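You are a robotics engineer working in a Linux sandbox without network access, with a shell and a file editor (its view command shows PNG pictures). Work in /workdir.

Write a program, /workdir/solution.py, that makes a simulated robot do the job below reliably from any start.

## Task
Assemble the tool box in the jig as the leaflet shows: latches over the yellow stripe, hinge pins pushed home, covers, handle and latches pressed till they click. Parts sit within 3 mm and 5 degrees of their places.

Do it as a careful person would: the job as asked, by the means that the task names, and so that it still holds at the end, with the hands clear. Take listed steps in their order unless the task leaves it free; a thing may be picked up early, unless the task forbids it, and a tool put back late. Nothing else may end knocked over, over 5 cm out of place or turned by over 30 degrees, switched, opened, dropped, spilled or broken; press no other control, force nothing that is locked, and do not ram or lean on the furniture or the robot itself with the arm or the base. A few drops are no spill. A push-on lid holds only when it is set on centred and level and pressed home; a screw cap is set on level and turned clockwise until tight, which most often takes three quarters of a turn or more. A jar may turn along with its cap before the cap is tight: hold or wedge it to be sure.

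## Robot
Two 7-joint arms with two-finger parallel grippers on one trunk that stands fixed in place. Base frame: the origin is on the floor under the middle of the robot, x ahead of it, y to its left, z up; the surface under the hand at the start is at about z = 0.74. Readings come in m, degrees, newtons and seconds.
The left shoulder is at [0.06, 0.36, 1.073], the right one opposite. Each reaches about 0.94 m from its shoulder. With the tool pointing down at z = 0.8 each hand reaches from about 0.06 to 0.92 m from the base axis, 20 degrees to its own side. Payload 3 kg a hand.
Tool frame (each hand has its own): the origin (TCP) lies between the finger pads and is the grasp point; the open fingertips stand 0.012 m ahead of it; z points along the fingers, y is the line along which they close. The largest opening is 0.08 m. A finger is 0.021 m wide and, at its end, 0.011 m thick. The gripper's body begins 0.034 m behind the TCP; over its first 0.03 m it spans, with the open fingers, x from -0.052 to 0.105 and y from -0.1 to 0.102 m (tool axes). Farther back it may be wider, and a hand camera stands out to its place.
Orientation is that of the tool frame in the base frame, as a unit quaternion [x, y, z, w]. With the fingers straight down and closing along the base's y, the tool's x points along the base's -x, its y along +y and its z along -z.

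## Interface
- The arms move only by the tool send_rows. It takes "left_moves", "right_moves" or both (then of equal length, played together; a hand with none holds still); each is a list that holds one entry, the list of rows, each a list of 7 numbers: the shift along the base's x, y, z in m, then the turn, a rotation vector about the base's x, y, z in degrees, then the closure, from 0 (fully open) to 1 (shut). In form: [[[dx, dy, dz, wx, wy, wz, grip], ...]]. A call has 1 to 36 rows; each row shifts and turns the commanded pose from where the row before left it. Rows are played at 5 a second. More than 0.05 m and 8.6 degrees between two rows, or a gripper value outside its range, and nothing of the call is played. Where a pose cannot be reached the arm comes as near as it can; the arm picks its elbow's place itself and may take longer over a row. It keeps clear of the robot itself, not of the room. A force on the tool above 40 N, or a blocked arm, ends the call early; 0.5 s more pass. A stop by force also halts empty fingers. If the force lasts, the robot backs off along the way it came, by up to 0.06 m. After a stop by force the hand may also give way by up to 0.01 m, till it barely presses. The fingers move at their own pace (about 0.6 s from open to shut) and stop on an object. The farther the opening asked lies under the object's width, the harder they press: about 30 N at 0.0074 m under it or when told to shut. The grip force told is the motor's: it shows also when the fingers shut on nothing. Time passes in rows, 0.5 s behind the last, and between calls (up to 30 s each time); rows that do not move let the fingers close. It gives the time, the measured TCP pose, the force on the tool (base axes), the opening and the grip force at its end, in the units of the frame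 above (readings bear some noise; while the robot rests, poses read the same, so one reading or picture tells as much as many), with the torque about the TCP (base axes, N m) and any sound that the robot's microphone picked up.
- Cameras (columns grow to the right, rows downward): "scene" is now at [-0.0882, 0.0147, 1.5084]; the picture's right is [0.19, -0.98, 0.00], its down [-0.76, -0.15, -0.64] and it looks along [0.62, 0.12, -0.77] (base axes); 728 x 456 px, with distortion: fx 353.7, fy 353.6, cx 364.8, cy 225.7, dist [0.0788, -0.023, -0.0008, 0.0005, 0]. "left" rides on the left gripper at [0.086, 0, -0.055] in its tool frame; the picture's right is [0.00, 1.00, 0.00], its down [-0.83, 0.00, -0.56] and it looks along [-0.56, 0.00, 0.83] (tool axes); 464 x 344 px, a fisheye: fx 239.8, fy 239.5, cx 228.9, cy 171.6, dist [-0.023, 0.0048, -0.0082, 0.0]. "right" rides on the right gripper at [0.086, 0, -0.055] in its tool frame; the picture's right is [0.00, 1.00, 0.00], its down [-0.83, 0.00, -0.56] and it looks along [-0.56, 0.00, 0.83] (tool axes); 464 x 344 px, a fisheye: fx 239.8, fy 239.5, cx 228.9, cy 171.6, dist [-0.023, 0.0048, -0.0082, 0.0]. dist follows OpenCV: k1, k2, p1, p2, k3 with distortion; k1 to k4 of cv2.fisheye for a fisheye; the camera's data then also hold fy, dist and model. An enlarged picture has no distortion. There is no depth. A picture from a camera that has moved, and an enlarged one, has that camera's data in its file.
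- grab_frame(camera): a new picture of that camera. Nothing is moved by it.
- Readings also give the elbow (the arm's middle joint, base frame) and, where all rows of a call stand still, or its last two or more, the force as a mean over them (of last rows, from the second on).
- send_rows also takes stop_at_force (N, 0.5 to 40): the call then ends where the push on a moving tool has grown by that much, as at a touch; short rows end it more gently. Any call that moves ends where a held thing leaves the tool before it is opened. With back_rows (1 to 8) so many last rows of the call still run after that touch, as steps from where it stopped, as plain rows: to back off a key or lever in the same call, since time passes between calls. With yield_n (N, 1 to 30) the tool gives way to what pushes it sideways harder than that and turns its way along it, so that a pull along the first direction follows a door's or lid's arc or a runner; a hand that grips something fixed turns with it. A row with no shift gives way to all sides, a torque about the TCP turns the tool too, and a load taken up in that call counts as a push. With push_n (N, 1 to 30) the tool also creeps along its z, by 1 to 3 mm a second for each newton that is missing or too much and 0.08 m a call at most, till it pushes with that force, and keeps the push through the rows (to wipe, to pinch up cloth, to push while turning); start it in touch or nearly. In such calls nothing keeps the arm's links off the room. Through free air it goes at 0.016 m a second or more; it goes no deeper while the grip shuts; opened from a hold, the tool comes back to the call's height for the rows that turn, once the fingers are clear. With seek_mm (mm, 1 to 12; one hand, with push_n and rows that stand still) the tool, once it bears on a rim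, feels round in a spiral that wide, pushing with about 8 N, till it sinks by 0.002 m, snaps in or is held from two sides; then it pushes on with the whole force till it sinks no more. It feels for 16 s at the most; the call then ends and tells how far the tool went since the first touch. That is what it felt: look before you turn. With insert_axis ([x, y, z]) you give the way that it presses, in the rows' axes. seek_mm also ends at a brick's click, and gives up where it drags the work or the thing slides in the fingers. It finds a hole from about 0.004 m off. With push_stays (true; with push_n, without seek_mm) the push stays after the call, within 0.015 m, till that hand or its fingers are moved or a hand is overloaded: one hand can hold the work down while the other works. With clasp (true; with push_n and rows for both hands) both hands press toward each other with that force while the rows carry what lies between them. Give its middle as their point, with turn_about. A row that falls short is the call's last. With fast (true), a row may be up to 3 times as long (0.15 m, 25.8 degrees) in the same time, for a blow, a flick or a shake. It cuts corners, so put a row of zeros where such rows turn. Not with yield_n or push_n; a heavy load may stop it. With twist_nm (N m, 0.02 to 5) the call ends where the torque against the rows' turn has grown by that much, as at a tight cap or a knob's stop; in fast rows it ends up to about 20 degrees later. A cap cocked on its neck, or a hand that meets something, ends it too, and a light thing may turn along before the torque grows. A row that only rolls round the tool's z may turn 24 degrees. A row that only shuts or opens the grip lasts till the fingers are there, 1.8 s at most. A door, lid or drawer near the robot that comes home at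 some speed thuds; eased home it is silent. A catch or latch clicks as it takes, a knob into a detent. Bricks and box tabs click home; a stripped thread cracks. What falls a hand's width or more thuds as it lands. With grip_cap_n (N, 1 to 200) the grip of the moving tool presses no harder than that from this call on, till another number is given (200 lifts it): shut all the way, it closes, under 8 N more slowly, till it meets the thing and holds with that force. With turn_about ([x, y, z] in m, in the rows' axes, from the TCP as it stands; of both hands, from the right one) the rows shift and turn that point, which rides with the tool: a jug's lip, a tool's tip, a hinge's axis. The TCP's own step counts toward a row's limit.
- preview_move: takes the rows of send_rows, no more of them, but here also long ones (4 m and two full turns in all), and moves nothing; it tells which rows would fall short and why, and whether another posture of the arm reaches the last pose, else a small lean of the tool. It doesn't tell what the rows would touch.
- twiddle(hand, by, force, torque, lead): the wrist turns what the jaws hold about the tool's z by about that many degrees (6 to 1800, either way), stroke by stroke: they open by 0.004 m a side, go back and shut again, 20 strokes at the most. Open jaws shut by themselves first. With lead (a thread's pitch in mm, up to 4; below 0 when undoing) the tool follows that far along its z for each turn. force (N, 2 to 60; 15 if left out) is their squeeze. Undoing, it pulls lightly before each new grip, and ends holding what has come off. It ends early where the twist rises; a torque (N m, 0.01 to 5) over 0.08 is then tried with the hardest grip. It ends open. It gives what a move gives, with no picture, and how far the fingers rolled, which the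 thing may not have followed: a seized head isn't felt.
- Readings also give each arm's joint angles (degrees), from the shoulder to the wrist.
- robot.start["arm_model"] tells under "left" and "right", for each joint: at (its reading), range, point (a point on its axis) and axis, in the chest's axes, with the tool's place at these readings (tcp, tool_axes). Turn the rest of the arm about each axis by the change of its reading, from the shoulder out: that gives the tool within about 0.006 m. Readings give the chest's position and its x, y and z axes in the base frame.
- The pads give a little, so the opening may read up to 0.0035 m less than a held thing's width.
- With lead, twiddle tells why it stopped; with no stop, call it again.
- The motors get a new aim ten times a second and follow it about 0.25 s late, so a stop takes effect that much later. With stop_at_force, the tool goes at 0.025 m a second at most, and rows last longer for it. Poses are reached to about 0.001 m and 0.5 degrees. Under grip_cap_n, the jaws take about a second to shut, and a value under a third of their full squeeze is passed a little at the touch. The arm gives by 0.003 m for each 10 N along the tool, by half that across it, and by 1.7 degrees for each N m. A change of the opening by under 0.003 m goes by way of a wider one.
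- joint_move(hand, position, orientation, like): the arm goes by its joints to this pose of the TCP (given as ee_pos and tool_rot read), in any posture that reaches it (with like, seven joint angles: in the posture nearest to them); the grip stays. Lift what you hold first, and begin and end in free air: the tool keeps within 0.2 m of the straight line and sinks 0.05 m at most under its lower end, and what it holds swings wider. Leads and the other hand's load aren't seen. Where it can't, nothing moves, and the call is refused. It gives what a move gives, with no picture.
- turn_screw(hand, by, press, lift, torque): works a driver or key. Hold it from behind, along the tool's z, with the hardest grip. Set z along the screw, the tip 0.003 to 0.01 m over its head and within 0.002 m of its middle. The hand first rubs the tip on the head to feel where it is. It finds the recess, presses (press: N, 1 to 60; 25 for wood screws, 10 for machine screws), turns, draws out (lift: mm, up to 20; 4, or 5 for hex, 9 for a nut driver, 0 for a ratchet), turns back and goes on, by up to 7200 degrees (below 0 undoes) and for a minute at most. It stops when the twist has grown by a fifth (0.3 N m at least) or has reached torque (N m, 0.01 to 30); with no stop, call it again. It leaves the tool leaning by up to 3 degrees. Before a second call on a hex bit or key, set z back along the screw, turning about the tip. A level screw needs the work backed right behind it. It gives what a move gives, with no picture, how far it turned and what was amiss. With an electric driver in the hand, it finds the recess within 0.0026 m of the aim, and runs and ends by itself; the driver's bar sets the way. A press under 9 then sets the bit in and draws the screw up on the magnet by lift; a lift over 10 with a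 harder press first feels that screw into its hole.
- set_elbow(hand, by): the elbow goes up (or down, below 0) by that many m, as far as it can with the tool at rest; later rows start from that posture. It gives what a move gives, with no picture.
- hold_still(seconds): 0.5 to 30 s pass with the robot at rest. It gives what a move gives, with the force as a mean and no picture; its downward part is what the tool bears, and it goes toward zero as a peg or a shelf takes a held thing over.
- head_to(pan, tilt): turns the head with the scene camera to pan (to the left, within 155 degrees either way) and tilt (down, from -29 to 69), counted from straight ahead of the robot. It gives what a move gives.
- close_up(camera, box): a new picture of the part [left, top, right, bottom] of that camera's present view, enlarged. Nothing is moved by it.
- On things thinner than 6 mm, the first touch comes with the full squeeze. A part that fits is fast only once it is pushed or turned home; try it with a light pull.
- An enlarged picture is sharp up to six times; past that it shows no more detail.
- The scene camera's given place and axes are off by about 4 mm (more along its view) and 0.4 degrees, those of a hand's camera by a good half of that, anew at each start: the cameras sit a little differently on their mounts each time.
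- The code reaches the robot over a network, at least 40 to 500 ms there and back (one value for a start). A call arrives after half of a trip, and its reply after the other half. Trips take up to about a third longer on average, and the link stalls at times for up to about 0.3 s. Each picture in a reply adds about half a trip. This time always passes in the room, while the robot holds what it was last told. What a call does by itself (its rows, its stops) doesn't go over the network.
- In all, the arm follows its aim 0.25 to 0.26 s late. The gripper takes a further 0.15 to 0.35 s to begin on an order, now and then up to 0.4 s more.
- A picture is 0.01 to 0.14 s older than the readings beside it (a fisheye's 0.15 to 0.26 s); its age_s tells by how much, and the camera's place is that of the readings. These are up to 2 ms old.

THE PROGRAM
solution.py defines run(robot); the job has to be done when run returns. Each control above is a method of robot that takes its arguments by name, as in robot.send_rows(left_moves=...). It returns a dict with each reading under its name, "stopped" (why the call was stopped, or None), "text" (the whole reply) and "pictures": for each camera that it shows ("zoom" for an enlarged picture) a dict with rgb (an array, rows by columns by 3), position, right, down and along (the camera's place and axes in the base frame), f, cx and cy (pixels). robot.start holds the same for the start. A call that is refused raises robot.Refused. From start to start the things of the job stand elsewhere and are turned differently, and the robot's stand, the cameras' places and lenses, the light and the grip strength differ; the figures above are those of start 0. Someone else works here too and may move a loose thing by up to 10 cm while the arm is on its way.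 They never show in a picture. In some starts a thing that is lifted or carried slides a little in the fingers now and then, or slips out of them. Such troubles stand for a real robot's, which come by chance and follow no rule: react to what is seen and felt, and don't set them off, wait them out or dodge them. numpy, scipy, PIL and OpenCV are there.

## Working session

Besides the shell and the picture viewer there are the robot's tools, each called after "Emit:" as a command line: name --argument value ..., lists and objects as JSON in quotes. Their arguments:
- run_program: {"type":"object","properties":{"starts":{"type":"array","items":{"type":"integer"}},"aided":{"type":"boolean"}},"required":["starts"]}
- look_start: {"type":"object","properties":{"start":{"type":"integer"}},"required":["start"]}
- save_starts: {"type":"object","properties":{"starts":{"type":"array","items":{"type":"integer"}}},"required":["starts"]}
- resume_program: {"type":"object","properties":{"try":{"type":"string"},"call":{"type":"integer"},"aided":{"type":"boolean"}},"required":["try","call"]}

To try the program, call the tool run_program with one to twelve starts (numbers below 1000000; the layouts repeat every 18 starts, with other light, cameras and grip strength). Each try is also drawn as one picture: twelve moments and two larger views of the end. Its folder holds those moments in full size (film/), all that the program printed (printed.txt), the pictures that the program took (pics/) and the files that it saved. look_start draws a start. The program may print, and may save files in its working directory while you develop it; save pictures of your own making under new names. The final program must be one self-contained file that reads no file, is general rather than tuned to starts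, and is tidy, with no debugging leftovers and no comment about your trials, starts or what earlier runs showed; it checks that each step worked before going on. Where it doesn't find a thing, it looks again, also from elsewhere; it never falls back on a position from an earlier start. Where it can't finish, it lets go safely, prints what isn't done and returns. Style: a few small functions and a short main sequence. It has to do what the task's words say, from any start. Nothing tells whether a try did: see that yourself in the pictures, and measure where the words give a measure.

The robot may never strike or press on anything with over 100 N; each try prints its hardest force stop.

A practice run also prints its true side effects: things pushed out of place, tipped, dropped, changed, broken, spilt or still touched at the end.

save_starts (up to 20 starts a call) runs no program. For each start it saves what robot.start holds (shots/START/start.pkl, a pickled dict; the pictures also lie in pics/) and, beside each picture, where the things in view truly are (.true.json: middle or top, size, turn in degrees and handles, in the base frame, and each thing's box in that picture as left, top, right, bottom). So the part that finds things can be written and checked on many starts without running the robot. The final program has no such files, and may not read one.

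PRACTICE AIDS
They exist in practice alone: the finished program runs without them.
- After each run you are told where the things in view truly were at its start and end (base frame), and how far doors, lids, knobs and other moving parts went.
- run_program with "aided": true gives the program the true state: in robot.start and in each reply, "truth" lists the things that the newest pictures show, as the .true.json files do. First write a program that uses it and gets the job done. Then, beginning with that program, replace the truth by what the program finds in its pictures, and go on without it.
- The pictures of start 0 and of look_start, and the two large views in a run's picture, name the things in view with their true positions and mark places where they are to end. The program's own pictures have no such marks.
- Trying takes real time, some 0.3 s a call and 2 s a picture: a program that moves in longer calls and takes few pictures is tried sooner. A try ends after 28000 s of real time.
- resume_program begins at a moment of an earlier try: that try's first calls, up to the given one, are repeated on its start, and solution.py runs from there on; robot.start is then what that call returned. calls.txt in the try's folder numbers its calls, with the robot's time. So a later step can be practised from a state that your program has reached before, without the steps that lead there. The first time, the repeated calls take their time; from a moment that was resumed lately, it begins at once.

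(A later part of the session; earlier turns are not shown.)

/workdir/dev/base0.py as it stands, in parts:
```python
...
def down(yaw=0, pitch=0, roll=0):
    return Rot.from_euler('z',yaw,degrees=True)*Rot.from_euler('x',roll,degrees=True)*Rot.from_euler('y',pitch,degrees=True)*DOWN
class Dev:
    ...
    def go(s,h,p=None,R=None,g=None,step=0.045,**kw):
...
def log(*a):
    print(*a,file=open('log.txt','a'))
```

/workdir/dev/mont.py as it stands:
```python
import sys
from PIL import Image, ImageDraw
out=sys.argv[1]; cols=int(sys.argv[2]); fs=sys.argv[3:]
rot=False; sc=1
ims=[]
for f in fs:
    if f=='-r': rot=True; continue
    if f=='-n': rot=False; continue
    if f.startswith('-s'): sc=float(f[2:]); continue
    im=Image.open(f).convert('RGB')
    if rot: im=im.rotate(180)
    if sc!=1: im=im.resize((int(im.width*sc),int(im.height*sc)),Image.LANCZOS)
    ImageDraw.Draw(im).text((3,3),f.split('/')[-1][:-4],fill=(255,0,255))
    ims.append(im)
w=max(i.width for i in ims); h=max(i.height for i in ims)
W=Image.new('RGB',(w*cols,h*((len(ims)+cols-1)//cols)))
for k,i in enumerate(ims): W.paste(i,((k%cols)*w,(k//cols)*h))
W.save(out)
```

Emit:
run_program --starts '[0]'

```text
start 0: the program ran to its end; ended at 143 s after 97 calls; force stops 0; side effects: none; picture: runs/005_start0/film.png
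truly, at the start (base frame, m): tool box body middle [0.753, 0.48, 0.784], turned -99.0 degrees; small box lid middle [0.655, -0.254, 0.756], turned -103.0 degrees; divider middle [0.438, 0.287, 0.772], turned -90.0 degrees; divider middle [0.438, 0.243, 0.772], turned -90.0 degrees; parts cup middle [0.39, 0.564, 0.769], turned -149.0 degrees; parts cup middle [0.397, 0.419, 0.769], turned 24.0 degrees; parts cup middle [0.529, 0.526, 0.769], turned -91.0 degrees; parts cup middle [0.584, 0.392, 0.769], turned -51.0 degrees; hinge pin middle [0.425, 0.182, 0.765], turned -90.0 degrees; bit holder middle [0.454, -0.324, 0.747], turned -85.0 degrees; hinge pin middle [0.425, 0.138, 0.765], turned -90.0 degrees; bit holder middle [0.467, -0.165, 0.747], turned -86.0 degrees; compartment cover middle [0.431, -0.232, 0.75], turned -92.0 degrees; clip latch middle [0.369, -0.023, 0.75], turned -176.0 degrees; compartment cover middle [0.46, -0.396, 0.75], turned 94.0 degrees; clip latch middle [0.405, -0.021, 0.777], turned -90.0 degrees
truly, at the end (base frame, m): tool box body middle [0.753, 0.48, 0.784], turned -99.0 degrees; small box lid middle [0.655, -0.254, 0.756], turned -103.0 degrees; divider middle [0.438, 0.287, 0.772], turned -90.0 degrees; divider middle [0.438, 0.243, 0.772], turned -90.0 degrees; parts cup middle [0.39, 0.564, 0.769], turned -149.0 degrees; parts cup middle [0.397, 0.419, 0.769], turned 24.0 degrees; parts cup middle [0.529, 0.526, 0.769], turned -91.0 degrees; parts cup middle [0.584, 0.392, 0.769], turned -51.0 degrees; hinge pin middle [0.425, 0.182, 0.765], turned -90.0 degrees; bit holder middle [0.454, -0.324, 0.747], turned -85.0 degrees; hinge pin middle [0.425, 0.138, 0.765], turned -90.0 degrees; bit holder middle [0.467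, -0.165, 0.747], turned -86.0 degrees; compartment cover middle [0.431, -0.232, 0.75], turned -92.0 degrees; clip latch middle [0.369, -0.023, 0.75], turned -176.0 degrees; compartment cover middle [0.46, -0.396, 0.75], turned 94.0 degrees; clip latch middle [0.405, -0.021, 0.777], turned -90.0 degrees
```

```bash
cd /workdir; R=runs/005_start0; ls $R; python3 dev/mont.py pics/m.png 3 -r $(ls $R/pics/*zoom.png | head -12);  python3 dev/mont.py pics/m2.png 3 -r $(ls $R/pics/*zoom.png | tail -n +13 | head -9) ; python3 dev/mont.py pics/m3.png 2 $(ls $R/pics/*zoom.png | tail -n 2)
```

```text
calls.txt
film
film.png
log.txt
pics
printed.txt
solution.py
```

View /workdir/pics/m.png

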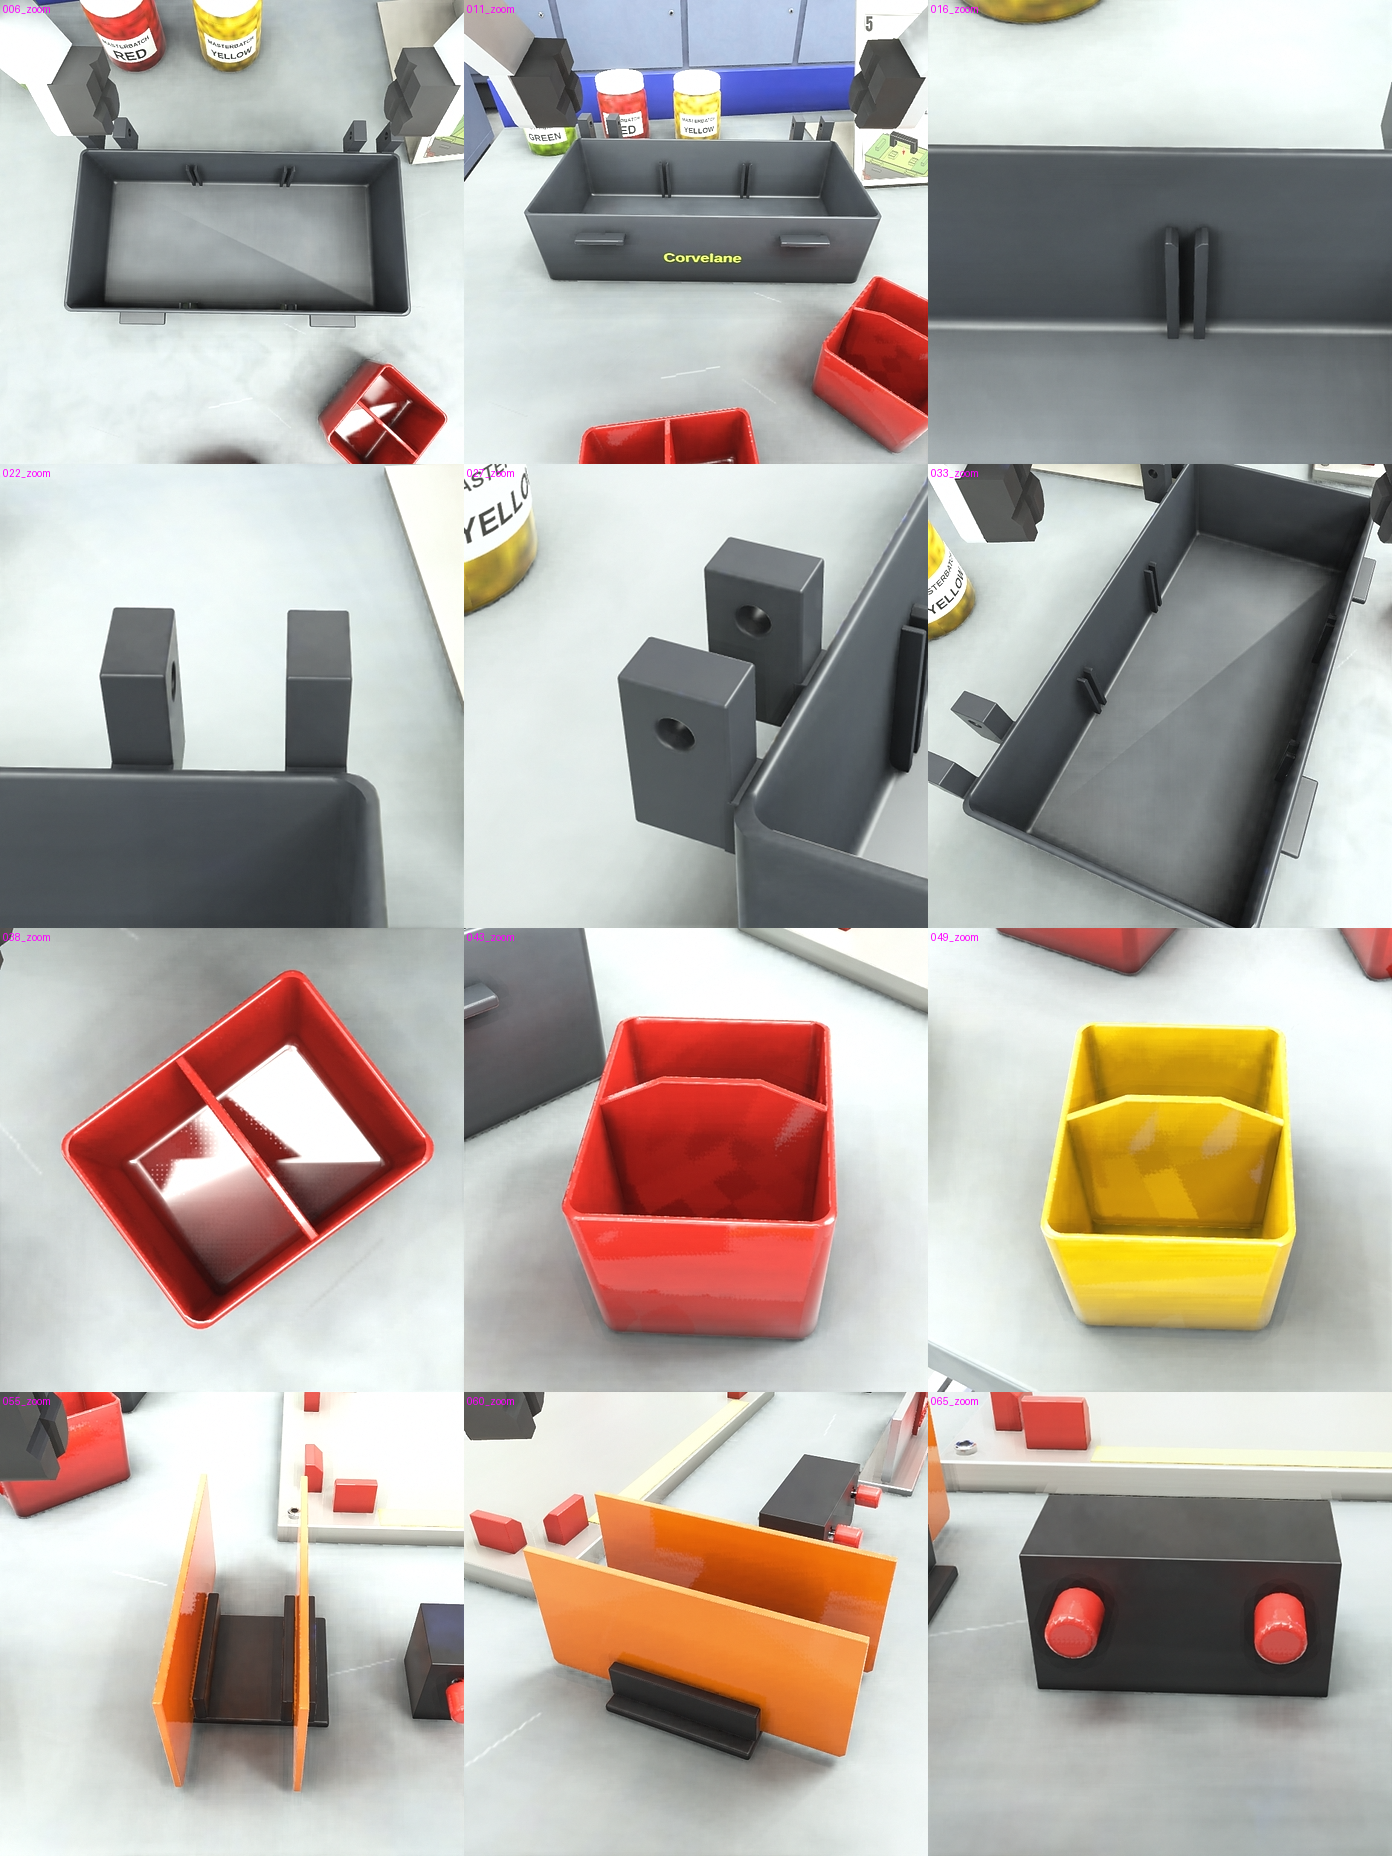

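View /workdir/pics/m2.png

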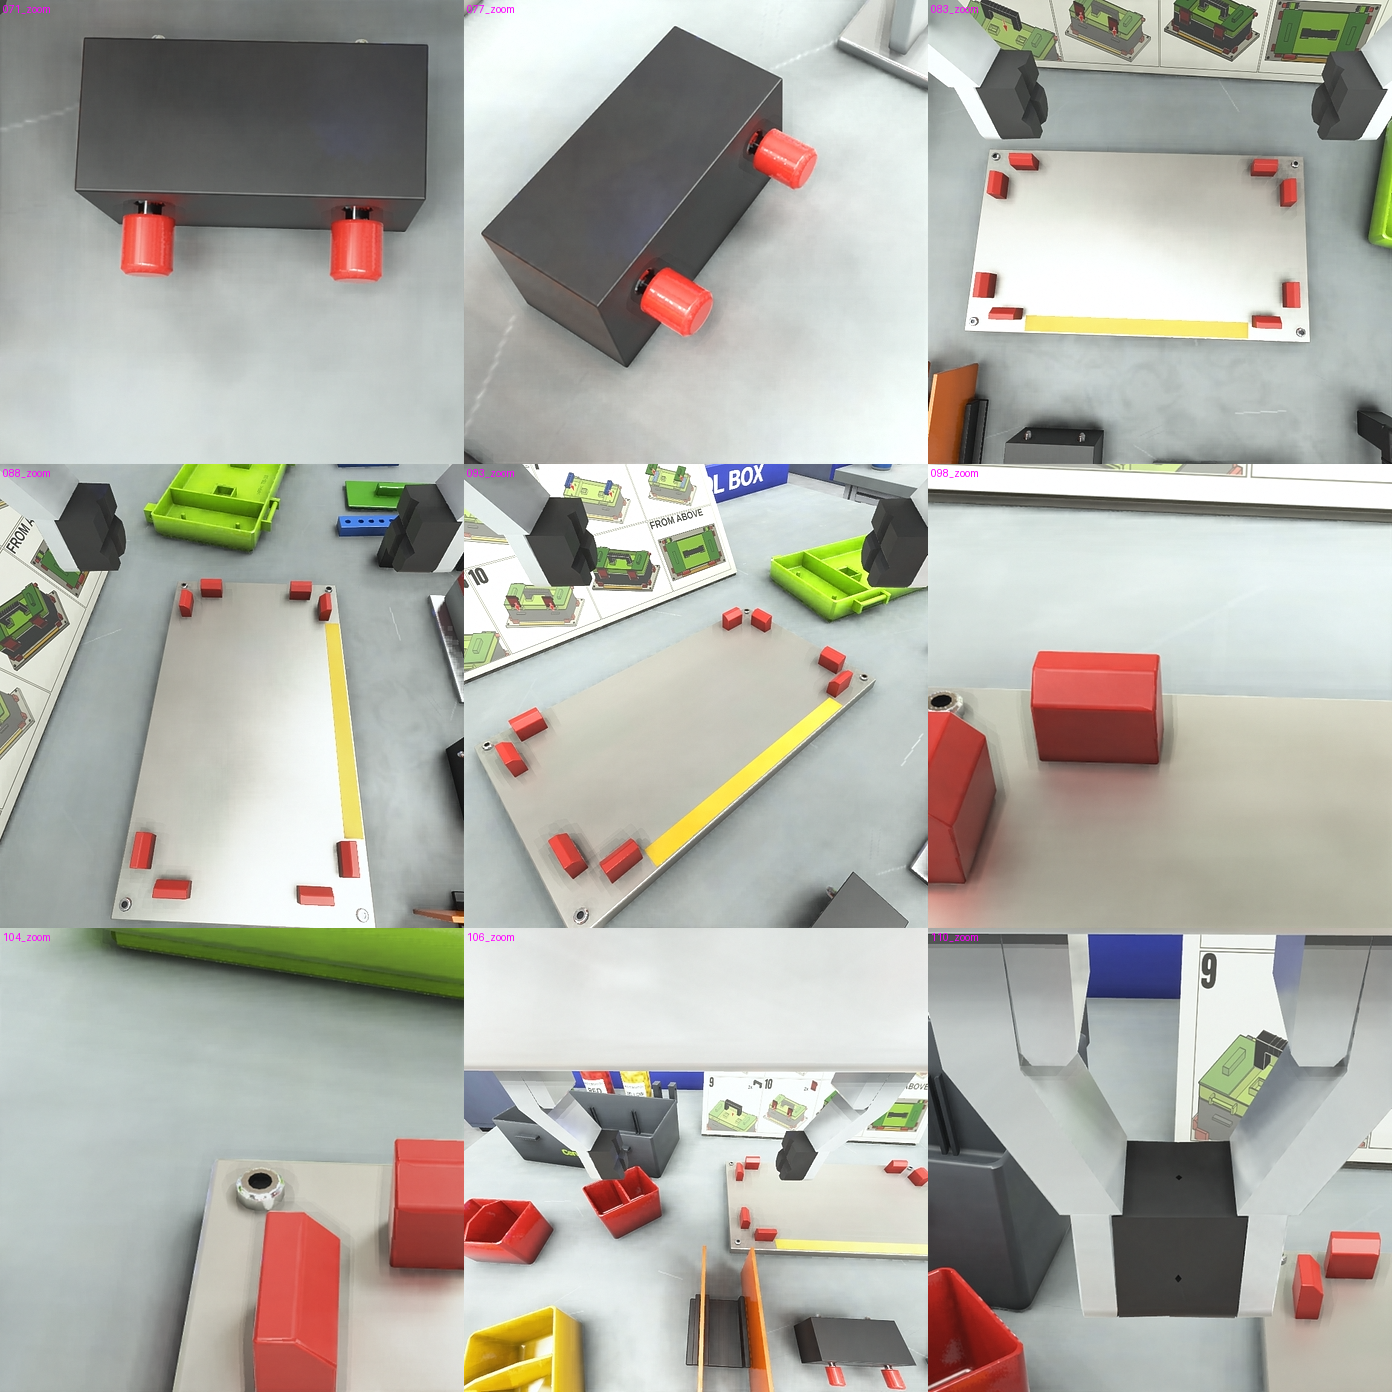

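View /workdir/pics/m3.png

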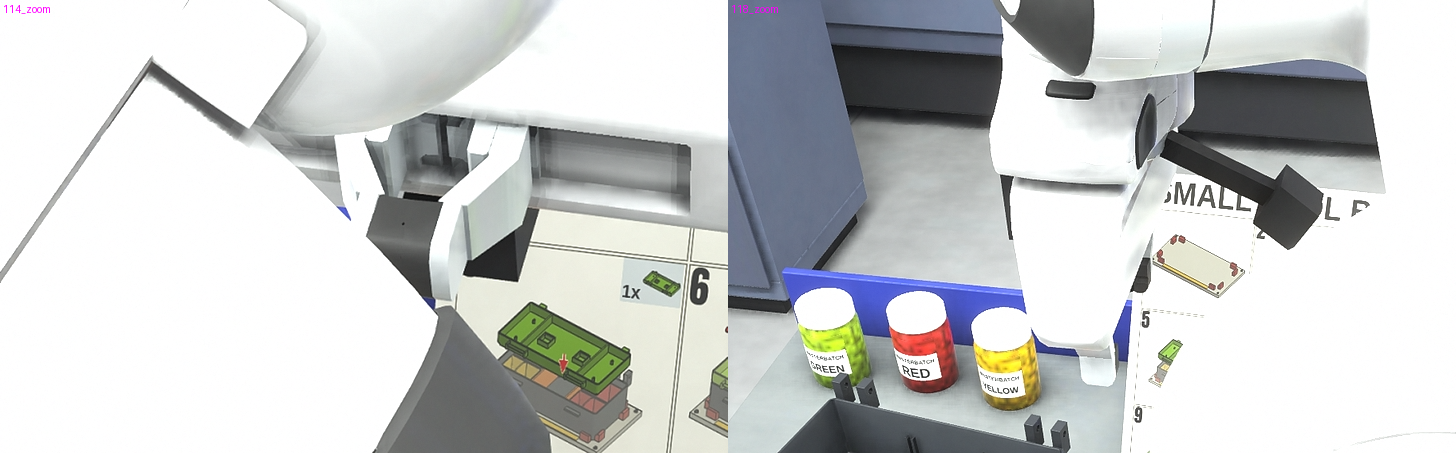

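```bash
cd /workdir; cat > dev/mount.py <<'EOF'
import pickle, numpy as np, cv2
from scipy.spatial.transform import Rotation as Rot
np.set_printoptions(precision=4,suppress=True,linewidth=200)
tiles=[]
for s in range(18):
    d=pickle.load(open(f'shots/{s}/start.pkl','rb'))
    for h in('left','right'):
        c=d['pictures'][h]; R=Rot.from_quat(d[h+'_tool_rot'])
        if s<8: print(s,h,R.inv().apply(c['position']-d[h+'_ee_pos']),R.inv().apply(c['along']),R.inv().apply(c['right']),c['f'],c['cx'],c['cy'],d[h+'_ee_pos'],d[h+'_width'])
        # undistort to common pinhole
        u,v=np.meshgrid(np.arange(700.),np.arange(160.))
        x=(u-350)/560; y=(v+170)/560
        r=np.hypot(x,y); th=np.arctan(r); k=c['dist']; td=th*(1+k[0]*th**2+k[1]*th**4+k[2]*th**6+k[3]*th**8)
        im=cv2.remap(c['rgb'],(c['cx']+c['f']*td*x/r).astype('f4'),(c['cy']+c['fy']*td*y/r).astype('f4'),cv2.INTER_CUBIC)
        im[80,:]=(255,0,0); im[:,110]=(255,0,0); im[:,590]=(255,0,0)
        tiles.append(im)
    sc=d['pictures']['scene']
    if s<18: print('    scene',sc['position'],sc['f'],d['head pan, tilt'],d['chest position'])
cv2.imwrite('pics/m.png',np.vstack([np.hstack(tiles[2*i:2*i+2]) for i in range(6)])[...,::-1])
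EOF
python3 dev/mount.py
```

```text
0 left [ 0.0841 -0.0013 -0.0537] [-0.5635 -0.0014  0.8262] [-0.0013  1.      0.0008] 239.8 228.9 171.6 [0.5197, 0.3632, 1.0476] 0.08
0 right [ 0.0856 -0.0004 -0.0551] [-0.5634 -0.0012  0.8262] [-0.0013  1.      0.0005] 239.8 228.9 171.6 [0.6669, -0.1486, 1.0361] 0.0799
    scene [-0.0882  0.0147  1.5084] 353.7 [10.9, 50.6] [-0.0, -0.0001, 1.0729]
1 left [ 0.0836  0.0004 -0.0538] [-0.5627  0.0003  0.8266] [-0.0006  1.     -0.0008] 239.8 228.9 171.6 [0.5544, 0.3766, 0.99] 0.0798
1 right [ 0.0851 -0.0003 -0.0551] [-0.5625  0.      0.8268] [-0.0011  1.     -0.0007] 239.8 228.9 171.6 [0.5284, -0.0728, 1.0516] 0.08
    scene [-0.0823  0.0086  1.516 ] 329.4 [6.0, 45.1] [-0.0, 0.0001, 1.0728]
2 left [ 0.0847  0.0014 -0.0543] [-0.562  -0.0023  0.8272] [-0.0025  1.      0.001 ] 239.8 228.9 171.6 [0.5475, 0.3351, 1.0405] 0.08
2 right [ 0.0857  0.     -0.0549] [-0.5618 -0.0024  0.8273] [-0.0024  1.      0.0013] 239.8 228.9 171.6 [0.6444, -0.2384, 0.9857] 0.0801
    scene [-0.0882 -0.0007  1.5065] 270.2 [-0.5, 52.0] [-0.0, -0.0001, 1.0731]
3 left [ 0.0856 -0.0015 -0.054 ] [-0.563  -0.0004  0.8264] [-0.0004  1.      0.0002] 239.8 228.9 171.6 [0.4837, 0.3121, 1.0932] 0.0802
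3 right [ 0.0859 -0.0001 -0.055 ] [-0.5632 -0.0001  0.8263] [-0.0002  1.      0.    ] 239.8 228.9 171.6 [0.5274, -0.1428, 1.0358] 0.08
    scene [-0.0844 -0.0002  1.512 ] 296.7 [-0.1, 48.0] [-0.0001, 0.0, 1.0729]
4 left [ 0.0846  0.0009 -0.0541] [-0.5628  0.0017  0.8267] [-0.0003  1.     -0.0023] 239.8 228.9 171.6 [0.566, 0.2648, 1.0852] 0.0798
4 right [ 0.0855  0.     -0.0548] [-0.5623  0.0016  0.827 ] [-0.0002  1.     -0.0021] 239.8 228.9 171.6 [0.5284, -0.2832, 1.0845] 0.0801
    scene [-0.0874  0.0022  1.5075] 343.8 [1.7, 51.3] [0.0001, 0.0, 1.073]
5 left [ 0.0848  0.0019 -0.0539] [-0.5613 -0.0004  0.8276] [-0.0001  1.      0.0004] 239.8 228.9 171.6 [0.583, 0.2691, 1.0903] 0.0801
5 right [ 0.0851  0.0002 -0.055 ] [-0.5613 -0.0002  0.8277] [0.0002 1.     0.0004] 239.8 228.9 171.6 [0.5919, -0.1881, 1.0584] 0.0799
    scene [-0.0851 -0.0011  1.5109] 345.9 [-0.8, 48.8] [0.0, -0.0001, 1.073]
6 left [ 0.0841  0.0007 -0.0539] [-0.5622  0.0002  0.827 ] [ 0.0002  1.     -0.0001] 239.8 228.9 171.6 [0.5129, 0.2686, 1.0004] 0.0802
6 right [ 0.0853 -0.0002 -0.0549] [-0.5622  0.0004  0.827 ] [ 0.0005  1.     -0.0002] 239.8 228.9 171.6 [0.6118, -0.2959, 1.0516] 0.0799
    scene [-0.0835  0.0005  1.5131] 316.9 [0.4, 47.1] [0.0, -0.0, 1.0729]
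7 left [ 0.0848  0.0012 -0.0542] [-0.5618 -0.0021  0.8274] [-0.0023  1.      0.0009] 239.8 228.9 171.6 [0.4174, 0.3004, 1.0581] 0.0799
7 right [ 0.0859  0.     -0.0546] [-0.5615 -0.002   0.8274] [-0.0024  1.      0.001 ] 239.8 228.9 171.6 [0.5161, -0.1388, 1.0563] 0.0799
    scene [-0.0856  0.0075  1.5106] 286.5 [5.4, 48.9] [0.0001, 0.0001, 1.073]
    scene [-0.0848 -0.0059  1.5116] 270.7 [-4.3, 48.3] [-0.0002, 0.0001, 1.0731]
    scene [-0.0837  0.0107  1.514 ] 375.9 [7.6, 46.5] [-0.0002, -0.0, 1.0728]
    scene [-0.0828 -0.0028  1.5145] 275.8 [-2.0, 46.2] [0.0, -0.0, 1.073]
    scene [-0.0886  0.0104  1.5069] 298.0 [7.9, 51.7] [-0.0001, 0.0001, 1.0732]
    scene [-0.0875  0.0036  1.5074] 305.9 [2.7, 51.3] [-0.0002, -0.0001, 1.073]
    scene [-0.0848  0.0087  1.5119] 269.0 [6.3, 48.0] [-0.0002, 0.0001, 1.073]
    scene [-0.0841 -0.0079  1.5129] 345.0 [-5.7, 47.3] [-0.0, 0.0001, 1.0729]
    scene [-0.0854 -0.0049  1.5104] 265.6 [-3.6, 49.1] [-0.0, -0.0002, 1.073]
    scene [-0.0849 -0.0105  1.5122] 295.8 [-7.6, 47.8] [0.0, 0.0002, 1.0729]
    scene [-0.0848 -0.0012  1.5112] 322.3 [-0.8, 48.5] [-0.0001, -0.0, 1.0729]
```

View /workdir/pics/m.png

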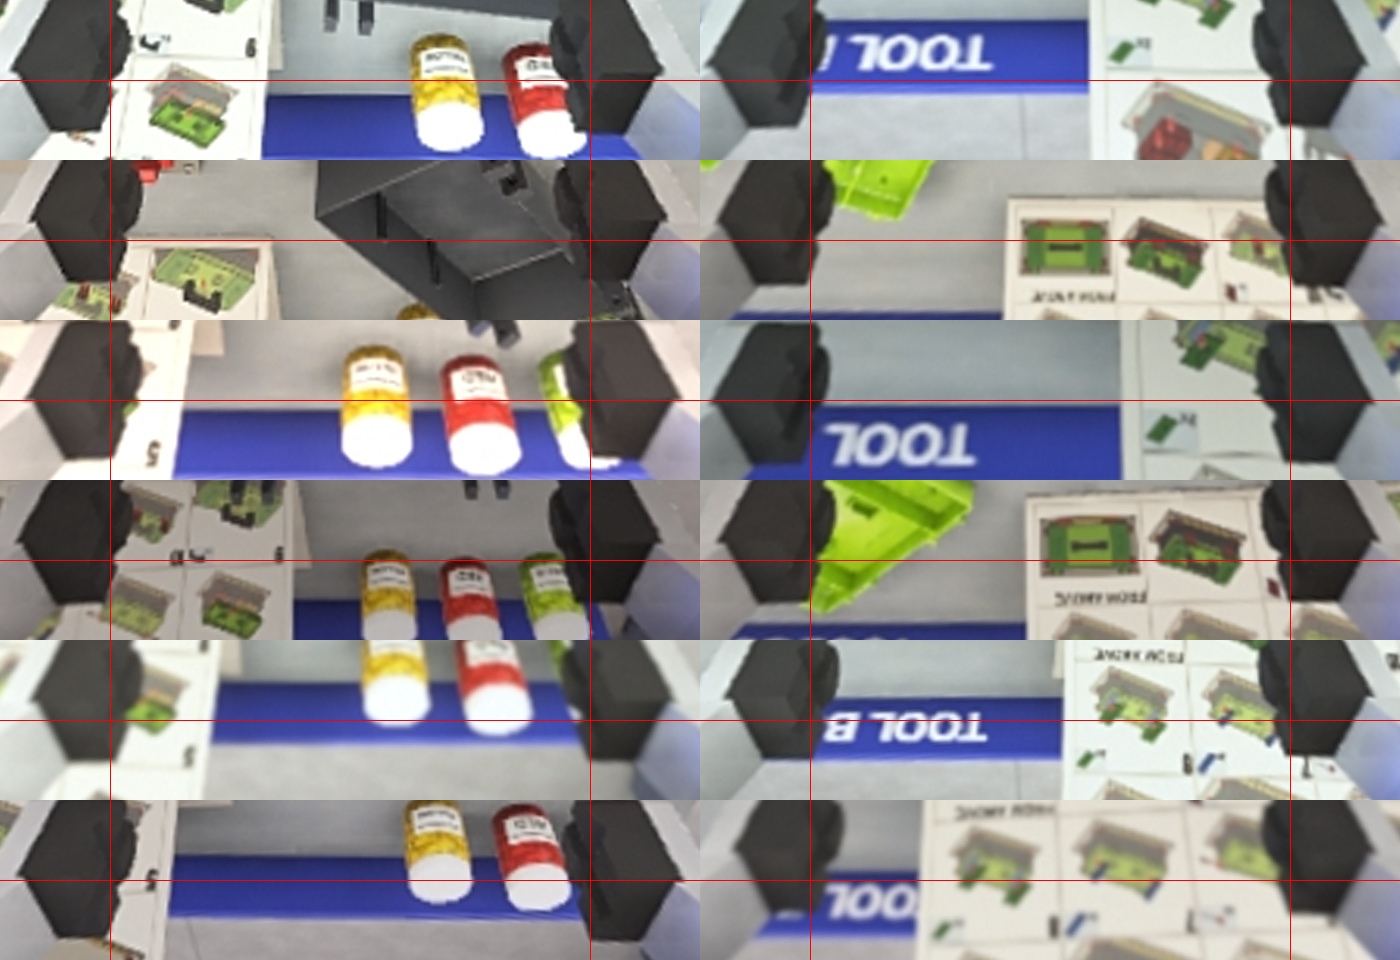

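```bash
cd /workdir; cat dev/base0.py > solution.py; cat >> solution.py <<'EOF'
def run(robot):
    np.set_printoptions(precision=2,suppress=True,linewidth=200)
    d=Dev(robot)
    def rep(tag,h,r,cam=False):
        R=Rot.from_quat(r[h+'_tool_rot'])
        s=f"{tag} t {r['t']} e {(np.array(r[h+'_ee_pos'])-d.p[h])*1000} r {(R*d.R[h].inv()).as_rotvec(degrees=True)} F {r[h+'_force']}"
        if cam:
            c=robot.close_up(camera=h,box=[200,150,260,210])['pictures']['zoom']
            s+=f" cam {R.inv().apply(c['position']-r[h+'_ee_pos'])*1000} {R.inv().apply(c['along'])*1000} {R.inv().apply(c['right'])*1000}"
        log('##',h,s)
    for h,sg in(('left',1),('right',-1)):
        for p,R in (([0.6,0.2*sg,0.95],down()),([0.6,0.1*sg,0.9],down(-90*sg)),([0.45,0.4*sg,0.9],down(60*sg)),([0.75,0.4*sg,0.95],down(0,30))):
            r=d.go(h,p,R); rep('move',h,r)
            r=robot.hold_still(seconds=0.5); rep('h1',h,r)
            r=robot.hold_still(seconds=1.0); rep('h2',h,r,True)
            for k in range(2):
                e=d.p[h]-r[h+'_ee_pos']
                r=robot.send_rows(**{h+'_moves':[[[*map(float,e),0,0,0,0]]]}); rep('corr',h,r)
            r=robot.hold_still(seconds=0.5); rep('h3',h,r)
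            r=robot.send_rows(**{h+'_moves':[[[0,0,0,0,0,0,0]]]}); rep('zero',h,r)
            r=robot.send_rows(**{h+'_moves':[[[0,0,-0.004,0,0,0,0]]*5]}); d.p[h]=d.p[h]+[0,0,-0.02]; rep('down',h,r)
            r=robot.hold_still(seconds=0.5); rep('h4',h,r)
        d.go(h,[0.5,0.45*sg,1.05],down())
EOF
```

```text
(no output)
```

Emit:
run_program --starts '[0]'

```text
start 0: the program ran to its end; ended at 127 s after 82 calls; force stops 0; side effects: none; picture: runs/006_start0/film.png
truly, at the start (base frame, m): tool box body middle [0.753, 0.48, 0.784], turned -99.0 degrees; small box lid middle [0.655, -0.254, 0.756], turned -103.0 degrees; divider middle [0.438, 0.287, 0.772], turned -90.0 degrees; divider middle [0.438, 0.243, 0.772], turned -90.0 degrees; parts cup middle [0.39, 0.564, 0.769], turned -149.0 degrees; parts cup middle [0.397, 0.419, 0.769], turned 24.0 degrees; parts cup middle [0.529, 0.526, 0.769], turned -91.0 degrees; parts cup middle [0.584, 0.392, 0.769], turned -51.0 degrees; hinge pin middle [0.425, 0.182, 0.765], turned -90.0 degrees; bit holder middle [0.454, -0.324, 0.747], turned -85.0 degrees; hinge pin middle [0.425, 0.138, 0.765], turned -90.0 degrees; bit holder middle [0.467, -0.165, 0.747], turned -86.0 degrees; compartment cover middle [0.431, -0.232, 0.75], turned -92.0 degrees; clip latch middle [0.369, -0.023, 0.75], turned -176.0 degrees; compartment cover middle [0.46, -0.396, 0.75], turned 94.0 degrees; clip latch middle [0.405, -0.021, 0.777], turned -90.0 degrees
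truly, at the end (base frame, m): tool box body middle [0.753, 0.48, 0.784], turned -99.0 degrees; small box lid middle [0.655, -0.254, 0.756], turned -103.0 degrees; divider middle [0.438, 0.287, 0.772], turned -90.0 degrees; divider middle [0.438, 0.243, 0.772], turned -90.0 degrees; parts cup middle [0.39, 0.564, 0.769], turned -149.0 degrees; parts cup middle [0.397, 0.419, 0.769], turned 24.0 degrees; parts cup middle [0.529, 0.526, 0.769], turned -91.0 degrees; parts cup middle [0.584, 0.392, 0.769], turned -51.0 degrees; hinge pin middle [0.425, 0.182, 0.765], turned -90.0 degrees; bit holder middle [0.454, -0.324, 0.747], turned -85.0 degrees; hinge pin middle [0.425, 0.138, 0.765], turned -90.0 degrees; bit holder middle [0.467, -0.165, 0.747], turned -86.0 degrees; compartment cover middle [0.431, -0.232, 0.75], turned -92.0 degrees; clip latch middle [0.369, -0.023, 0.75], turned -176.0 degrees; compartment cover middle [0.46, -0.396, 0.75], turned 94.0 degrees; clip latch middle [0.405, -0.021, 0.777], turned -90.0 degrees
```

```bash
cd /workdir; grep '##' runs/006_start0/log.txt | cut -c4- | sed 's/  */ /g'
```

```text
left move t 1.8 e [-0.7 -4.4 0. ] r [0.11 0.11 0. ] F [-0.6, -1.2, 0.3]
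left h1 t 3.1 e [-0.6 -3.6 0.1] r [0. 0. 0.] F [0.9, -0.4, 1.3]
left h2 t 5.0 e [-0.6 -3.6 0. ] r [0. 0. 0.] F [-0.1, 0.0, -1.2] cam [ 84.3 -1.4 -53.7] [-563.4 -1.1 826.1] [ -1.2 1000. 0.5]
left corr t 6.8 e [0.4 1. 0. ] r [0. 0. 0.] F [-0.1, 0.2, -0.5]
left corr t 8.0 e [ 0.3 0.9 -0.1] r [0. 0. 0.] F [-0.2, -0.3, 0.2]
left h3 t 9.3 e [ 0.3 0.9 -0.1] r [0. 0. 0.] F [0.0, -0.8, 0.7]
left zero t 10.4 e [ 0.3 0.9 -0.1] r [0. 0. 0.] F [-0.3, -0.2, -0.2]
left down t 12.3 e [0.6 3.2 0.7] r [0. 0. 0.] F [0.2, 0.4, 0.1]
left h4 t 13.8 e [0.6 3.2 0.8] r [0. 0. 0.] F [0.1, -0.3, 0.3]
left move t 16.9 e [1.9 2.6 0.8] r [ 0.08 0.24 -0.16] F [0.0, 0.2, 0.8]
left h1 t 18.3 e [1.7 2.7 0.8] r [-0. 0.16 0.08] F [0.3, 1.0, 0.0]
left h2 t 20.2 e [1.7 2.7 0.8] r [-0. 0.16 0.08] F [0.0, -0.1, 0.7] cam [ 84.2 1.87 -53.81] [-562.4 -0.66 826.8 ] [ -0.91 1000. 0.07]
left corr t 21.9 e [-0.9 0.1 -0.5] r [-0. 0.16 0.08] F [-0.9, -0.2, -0.3]
left corr t 23.0 e [ 0.3 0.4 -0.4] r [-0. 0.16 0.08] F [0.7, -0.2, -0.6]
left h3 t 24.5 e [ 0.3 0.4 -0.4] r [-0. 0.16 0.08] F [0.4, 0.7, 0.0]
left zero t 25.6 e [ 0.2 0.4 -0.4] r [-0. 0.16 0.08] F [0.2, -0.5, 0.0]
left down t 27.5 e [0. 0.3 0.8] r [-0. 0.16 0.08] F [0.3, 0.8, 0.0]
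left h4 t 28.9 e [0.1 0.3 1.1] r [-0. 0.16 0.08] F [-0.6, 0.3, 0.2]
left move t 33.4 e [-0.8 2.2 0.2] r [0. 0. 0.] F [0.4, 0.1, 0.3]
left h1 t 34.8 e [-0.9 2.1 0.1] r [-0.1 -0.06 -0.16] F [-1.5, -0.1, 0.8]
left h2 t 36.9 e [-0.9 2.1 0.2] r [-0.1 -0.06 -0.16] F [-0.3, 0.6, 0.2] cam [ 85.91 -2.21 -53.71] [-562.63 -1.9 826.64] [ -1.48 999.97 1.27]
left corr t 38.6 e [ 0.4 -0.4 0.1] r [-0.1 -0.06 -0.16] F [-0.4, 0.5, 0.0]
left corr t 39.7 e [-0.6 -0.4 0.1] r [-0.1 -0.06 -0.16] F [-0.3, 1.0, -0.1]
left h3 t 41.1 e [-0.6 -0.4 0.1] r [-0.1 -0.06 -0.16] F [0.1, 1.1, -0.2]
left zero t 42.3 e [-0.6 -0.4 0.1] r [-0.1 -0.06 -0.16] F [-0.4, -1.0, -0.5]
left down t 44.1 e [ 0.7 -1.2 0.5] r [-0.1 -0.06 -0.16] F [0.5, 0.1, 0.3]
left h4 t 45.5 e [ 0.7 -1.2 0.6] r [-0.1 -0.06 -0.16] F [1.4, 0.3, -0.1]
left move t 48.9 e [-4.6 -1.8 -0.9] r [ 0.23 -0.2 0.41] F [1.3, -0.2, -0.1]
left h1 t 50.3 e [-4.8 -1.8 -0.6] r [ 0.26 -0.2 0.52] F [0.7, 0.6, -0.5]
left h2 t 52.2 e [-4.8 -1.8 -0.7] r [ 0.26 -0.2 0.52] F [-0.3, -0.7, 0.4] cam [ 84.09 -1.58 -54.65] [-563.44 -0.11 826.15] [ -1.09 999.94 -0.62]
left corr t 53.9 e [-4.9 -1.7 -0.4] r [ 0.37 -0.34 0.49] F [-0.4, 0.0, -0.5]
left corr t 55.0 e [-4.7 -1.6 -0.4] r [ 0.26 -0.34 0.52] F [0.4, 0.4, 0.4]
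left h3 t 56.5 e [-4.8 -1.6 -0.4] r [ 0.26 -0.34 0.52] F [-0.2, 0.2, 0.7]
left zero t 57.6 e [-4.8 -1.6 -0.4] r [ 0.26 -0.34 0.52] F [0.6, 0.4, -0.9]
left down t 59.5 e [-3.6 -1.2 -1. ] r [ 0.26 -0.34 0.52] F [-0.8, -0.5, 0.0]
left h4 t 60.9 e [-3.4 -1.1 -0.7] r [ 0.26 -0.34 0.52] F [-0.3, 0.0, -0.1]
right move t 65.3 e [ 0.6 -1.7 0.2] r [ 0.11 -0.11 0. ] F [-0.1, 0.3, -0.3]
right h1 t 66.8 e [ 0.8 -1.5 0.5] r [0. 0. 0.] F [0.7, -0.3, 1.1]
right h2 t 68.6 e [ 0.8 -1.5 0.4] r [0. 0. 0.] F [-0.6, -0.2, 0.1] cam [ 85.8 -0.3 -55.1] [-563.4 -1.4 826.1] [ -1.3 1000. 0.8]
right corr t 70.3 e [ 0.5 0. -0.6] r [0. 0. 0.] F [0.2, -0.6, 0.0]
right corr t 71.4 e [-0.8 0.7 0.5] r [0. 0. 0.] F [-0.1, -0.9, -0.3]
right h3 t 72.8 e [-0.8 0.6 0.5] r [0. 0. 0.] F [-0.2, 0.3, 0.2]
right zero t 73.9 e [-0.8 0.6 0.5] r [0. 0. 0.] F [0.4, -1.2, 0.5]
right down t 75.8 e [-1.7 1.3 -0.3] r [0. 0. 0.] F [-0.4, -0.1, 0.1]
right h4 t 77.2 e [-1.7 1.3 -0.2] r [0. 0. 0.] F [-0.7, -0.5, 0.1]
right move t 80.3 e [-0.7 1. -1.5] r [-0.16 0. 0.49] F [0.1, -1.1, 0.0]
right h1 t 81.7 e [-0.7 1.1 -1.3] r [-0.08 -0.08 0.16] F [0.2, -0.4, -0.3]
right h2 t 83.6 e [-0.7 1.1 -1.3] r [-0.08 -0.08 0.16] F [0.2, -0.5, 0.6] cam [ 85.78 -0.04 -54.98] [-561.17 -0.41 827.71] [ -1.23 1000. -0.31]
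right corr t 85.3 e [0.5 0.5 0.9] r [-0.08 -0.08 0.16] F [0.7, 1.0, -0.3]
right corr t 86.4 e [0.4 0.4 0.7] r [-0.08 -0.08 0.16] F [-0.5, 0.1, 0.3]
right h3 t 87.8 e [0.4 0.4 0.7] r [-0.08 -0.08 0.16] F [0.3, 0.5, -0.1]
right zero t 88.9 e [0.4 0.4 0.7] r [-0.08 -0.08 0.16] F [-0.5, 0.2, 0.1]
right down t 90.8 e [-0.3 -0.4 1.8] r [-0.08 -0.08 0.16] F [-0.5, 0.4, 0.1]
right h4 t 92.2 e [-0.2 -0.5 2. ] r [-0.08 -0.08 0.16] F [0.4, -0.1, -0.2]
right move t 96.7 e [-1.8 -0.4 1.8] r [ 0.4 -0.23 -0.1 ] F [-0.4, -0.3, 1.1]
right h1 t 98.0 e [-1.5 -0.3 1.4] r [ 0.3 -0.17 0.16] F [-0.1, -0.6, -0.4]
right h2 t 99.9 e [-1.5 -0.3 1.4] r [ 0.3 -0.17 0.16] F [0.6, -0.1, 0.0] cam [ 85.46 -0.01 -55.05] [-563.55 -0.43 826.13] [ -1.74 999.96 -0.81]
right corr t 101.7 e [0.5 0.2 0.5] r [ 0.3 -0.17 0.16] F [0.0, 1.0, -0.1]
right corr t 102.8 e [ 0.3 0.1 -0.7] r [ 0.3 -0.17 0.16] F [-0.7, -0.3, -1.0]
right h3 t 104.2 e [ 0.3 0.1 -0.6] r [ 0.3 -0.17 0.16] F [0.0, 0.0, 0.0]
right zero t 105.3 e [ 0.3 0.1 -0.6] r [ 0.3 -0.17 0.16] F [-0.3, 0.2, -0.6]
right down t 107.2 e [ 0.7 0.1 -0.4] r [ 0.3 -0.17 0.16] F [0.0, -0.1, 0.2]
right h4 t 108.6 e [ 0.7 0. -0.3] r [ 0.3 -0.17 0.16] F [-0.2, -0.4, -0.2]
right move t 111.5 e [-3.4 2. -1.1] r [-0.13 -0.57 -0.92] F [1.0, 0.4, -1.6]
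right h1 t 112.9 e [-4.5 1.6 -0.3] r [-0.3 -0.45 -1.11] F [1.1, 0.0, -0.8]
right h2 t 114.8 e [-4.5 1.6 -0.3] r [-0.3 -0.45 -1.11] F [-0.1, 0.1, 0.9] cam [ 85.71 -0.18 -54.87] [-563.11 -0.43 826.4 ] [ -2.12 1000.05 -0.85]
right corr t 116.4 e [-4.2 0.6 -0.6] r [-0.3 -0.57 -1.11] F [-0.2, -0.4, -0.9]
right corr t 117.5 e [-4.2 0.7 -0.5] r [-0.3 -0.57 -1.11] F [0.2, -0.4, 0.2]
right h3 t 119.0 e [-4.2 0.7 -0.5] r [-0.3 -0.57 -1.11] F [1.2, -0.1, 0.4]
right zero t 120.0 e [-4.2 0.7 -0.5] r [-0.3 -0.57 -1.11] F [-0.5, 0.2, 0.0]
right down t 122.0 e [-3.7 -1.3 -1. ] r [-0.3 -0.57 -1.11] F [0.1, -0.5, -1.3]
right h4 t 123.4 e [-3.8 -0.8 -0.9] r [-0.3 -0.57 -1.11] F [0.6, -0.5, 0.1]
```

```bash
cd /workdir; cat dev/base0.py > solution.py; cat >> solution.py <<'EOF'
def run(robot):
    import pickle
    d=Dev(robot); rng=np.random.default_rng(0); out=[]
    h='left'
    d.go('right',[0.5,-0.45,1.05],down())
    d.go(h,[0.62,0.1,0.93],down())
    def path(pts):
        P=np.vstack([d.p[h],pts]); rows=[[*map(float,x),0,0,0,0] for x in np.diff(P,axis=0)]
        r=robot.send_rows(**{h+'_moves':[rows]}); d.p[h]=P[-1]
        return np.array(r[h+'_ee_pos'])-P[-1], r
    for k in range(40):
        mode=k%4
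        T=np.array([0.62,0.1,0.93])+rng.uniform(-1,1,3)*[0.08,0.1,0.03]
        a=d.p[h]; D=T-a; L=np.linalg.norm(D); u=D/L
        n=int(np.ceil(L/0.04))
        if mode==0: pts=[a+D*i/n for i in range(1,n+1)]
        else:
            m=n*2+2; s=np.arange(1,m+1)/m; s=s**3*(10-15*s+6*s*s)
            pts=[a+D*x for x in s]
            if mode==2:
                pts+=[T+A*np.array([np.cos(t),np.sin(t),0.7*np.sin(t+0.8)]) for A,t in zip(np.linspace(0.003,0,10),np.arange(10)*1.3)]
            if mode==3:
                pts=[a+(D+[0,0,0.012])*x for x in s]+[T+[0,0,z] for z in (0.009,0.006,0.004,0.002,0.001,0)]
        e,r=path(pts); e2,r=path([T]*2)
        es=[e,e2]; cmd=[T*0,T*0]
        for j in range(2):
            c=d.p[h]-T-(es[-1])*0.7
            e,r=path([T+c]); es.append(e+c); cmd.append(c)
        out.append((mode,T,u,np.array(es),np.array(cmd),r[h+'_joint angles']))
    pickle.dump(out,open('mv.pkl','wb'))
EOF
```

```text
(no output)
```

Emit:
run_program --starts '[0]'

```text
start 0: the program ran to its end; ended at 270 s after 162 calls; force stops 0; side effects: none; picture: runs/007_start0/film.png
truly, at the start (base frame, m): tool box body middle [0.753, 0.48, 0.784], turned -99.0 degrees; small box lid middle [0.655, -0.254, 0.756], turned -103.0 degrees; divider middle [0.438, 0.287, 0.772], turned -90.0 degrees; divider middle [0.438, 0.243, 0.772], turned -90.0 degrees; parts cup middle [0.39, 0.564, 0.769], turned -149.0 degrees; parts cup middle [0.397, 0.419, 0.769], turned 24.0 degrees; parts cup middle [0.529, 0.526, 0.769], turned -91.0 degrees; parts cup middle [0.584, 0.392, 0.769], turned -51.0 degrees; hinge pin middle [0.425, 0.182, 0.765], turned -90.0 degrees; bit holder middle [0.454, -0.324, 0.747], turned -85.0 degrees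; hinge pin middle [0.425, 0.138, 0.765], turned -90.0 degrees; bit holder middle [0.467, -0.165, 0.747], turned -86.0 degrees; compartment cover middle [0.431, -0.232, 0.75], turned -92.0 degrees; clip latch middle [0.369, -0.023, 0.75], turned -176.0 degrees; compartment cover middle [0.46, -0.396, 0.75], turned 94.0 degrees; clip latch middle [0.405, -0.021, 0.777], turned -90.0 degrees
truly, at the end (base frame, m): tool box body middle [0.753, 0.48, 0.784], turned -99.0 degrees; small box lid middle [0.655, -0.254, 0.756], turned -103.0 degrees; divider middle [0.438, 0.287, 0.772], turned -90.0 degrees; divider middle [0.438, 0.243, 0.772], turned -90.0 degrees; parts cup middle [0.39, 0.564, 0.769], turned -149.0 degrees; parts cup middle [0.397, 0.419, 0.769], turned 24.0 degrees; parts cup middle [0.529, 0.526, 0.769], turned -91.0 degrees; parts cup middle [0.584, 0.392, 0.769], turned -51.0 degrees; hinge pin middle [0.425, 0.182, 0.765], turned -90.0 degrees; bit holder middle [0.454, -0.324, 0.747], turned -85.0 degrees; hinge pin middle [0.425, 0.138, 0.765], turned -90.0 degrees; bit holder middle [0.467, -0.165, 0.747], turned -86.0 degrees; compartment cover middle [0.431, -0.232, 0.75], turned -92.0 degrees; clip latch middle [0.369, -0.023, 0.75], turned -176.0 degrees; compartment cover middle [0.46, -0.396, 0.75], turned 94.0 degrees; clip latch middle [0.405, -0.021, 0.777], turned -90.0 degrees
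```

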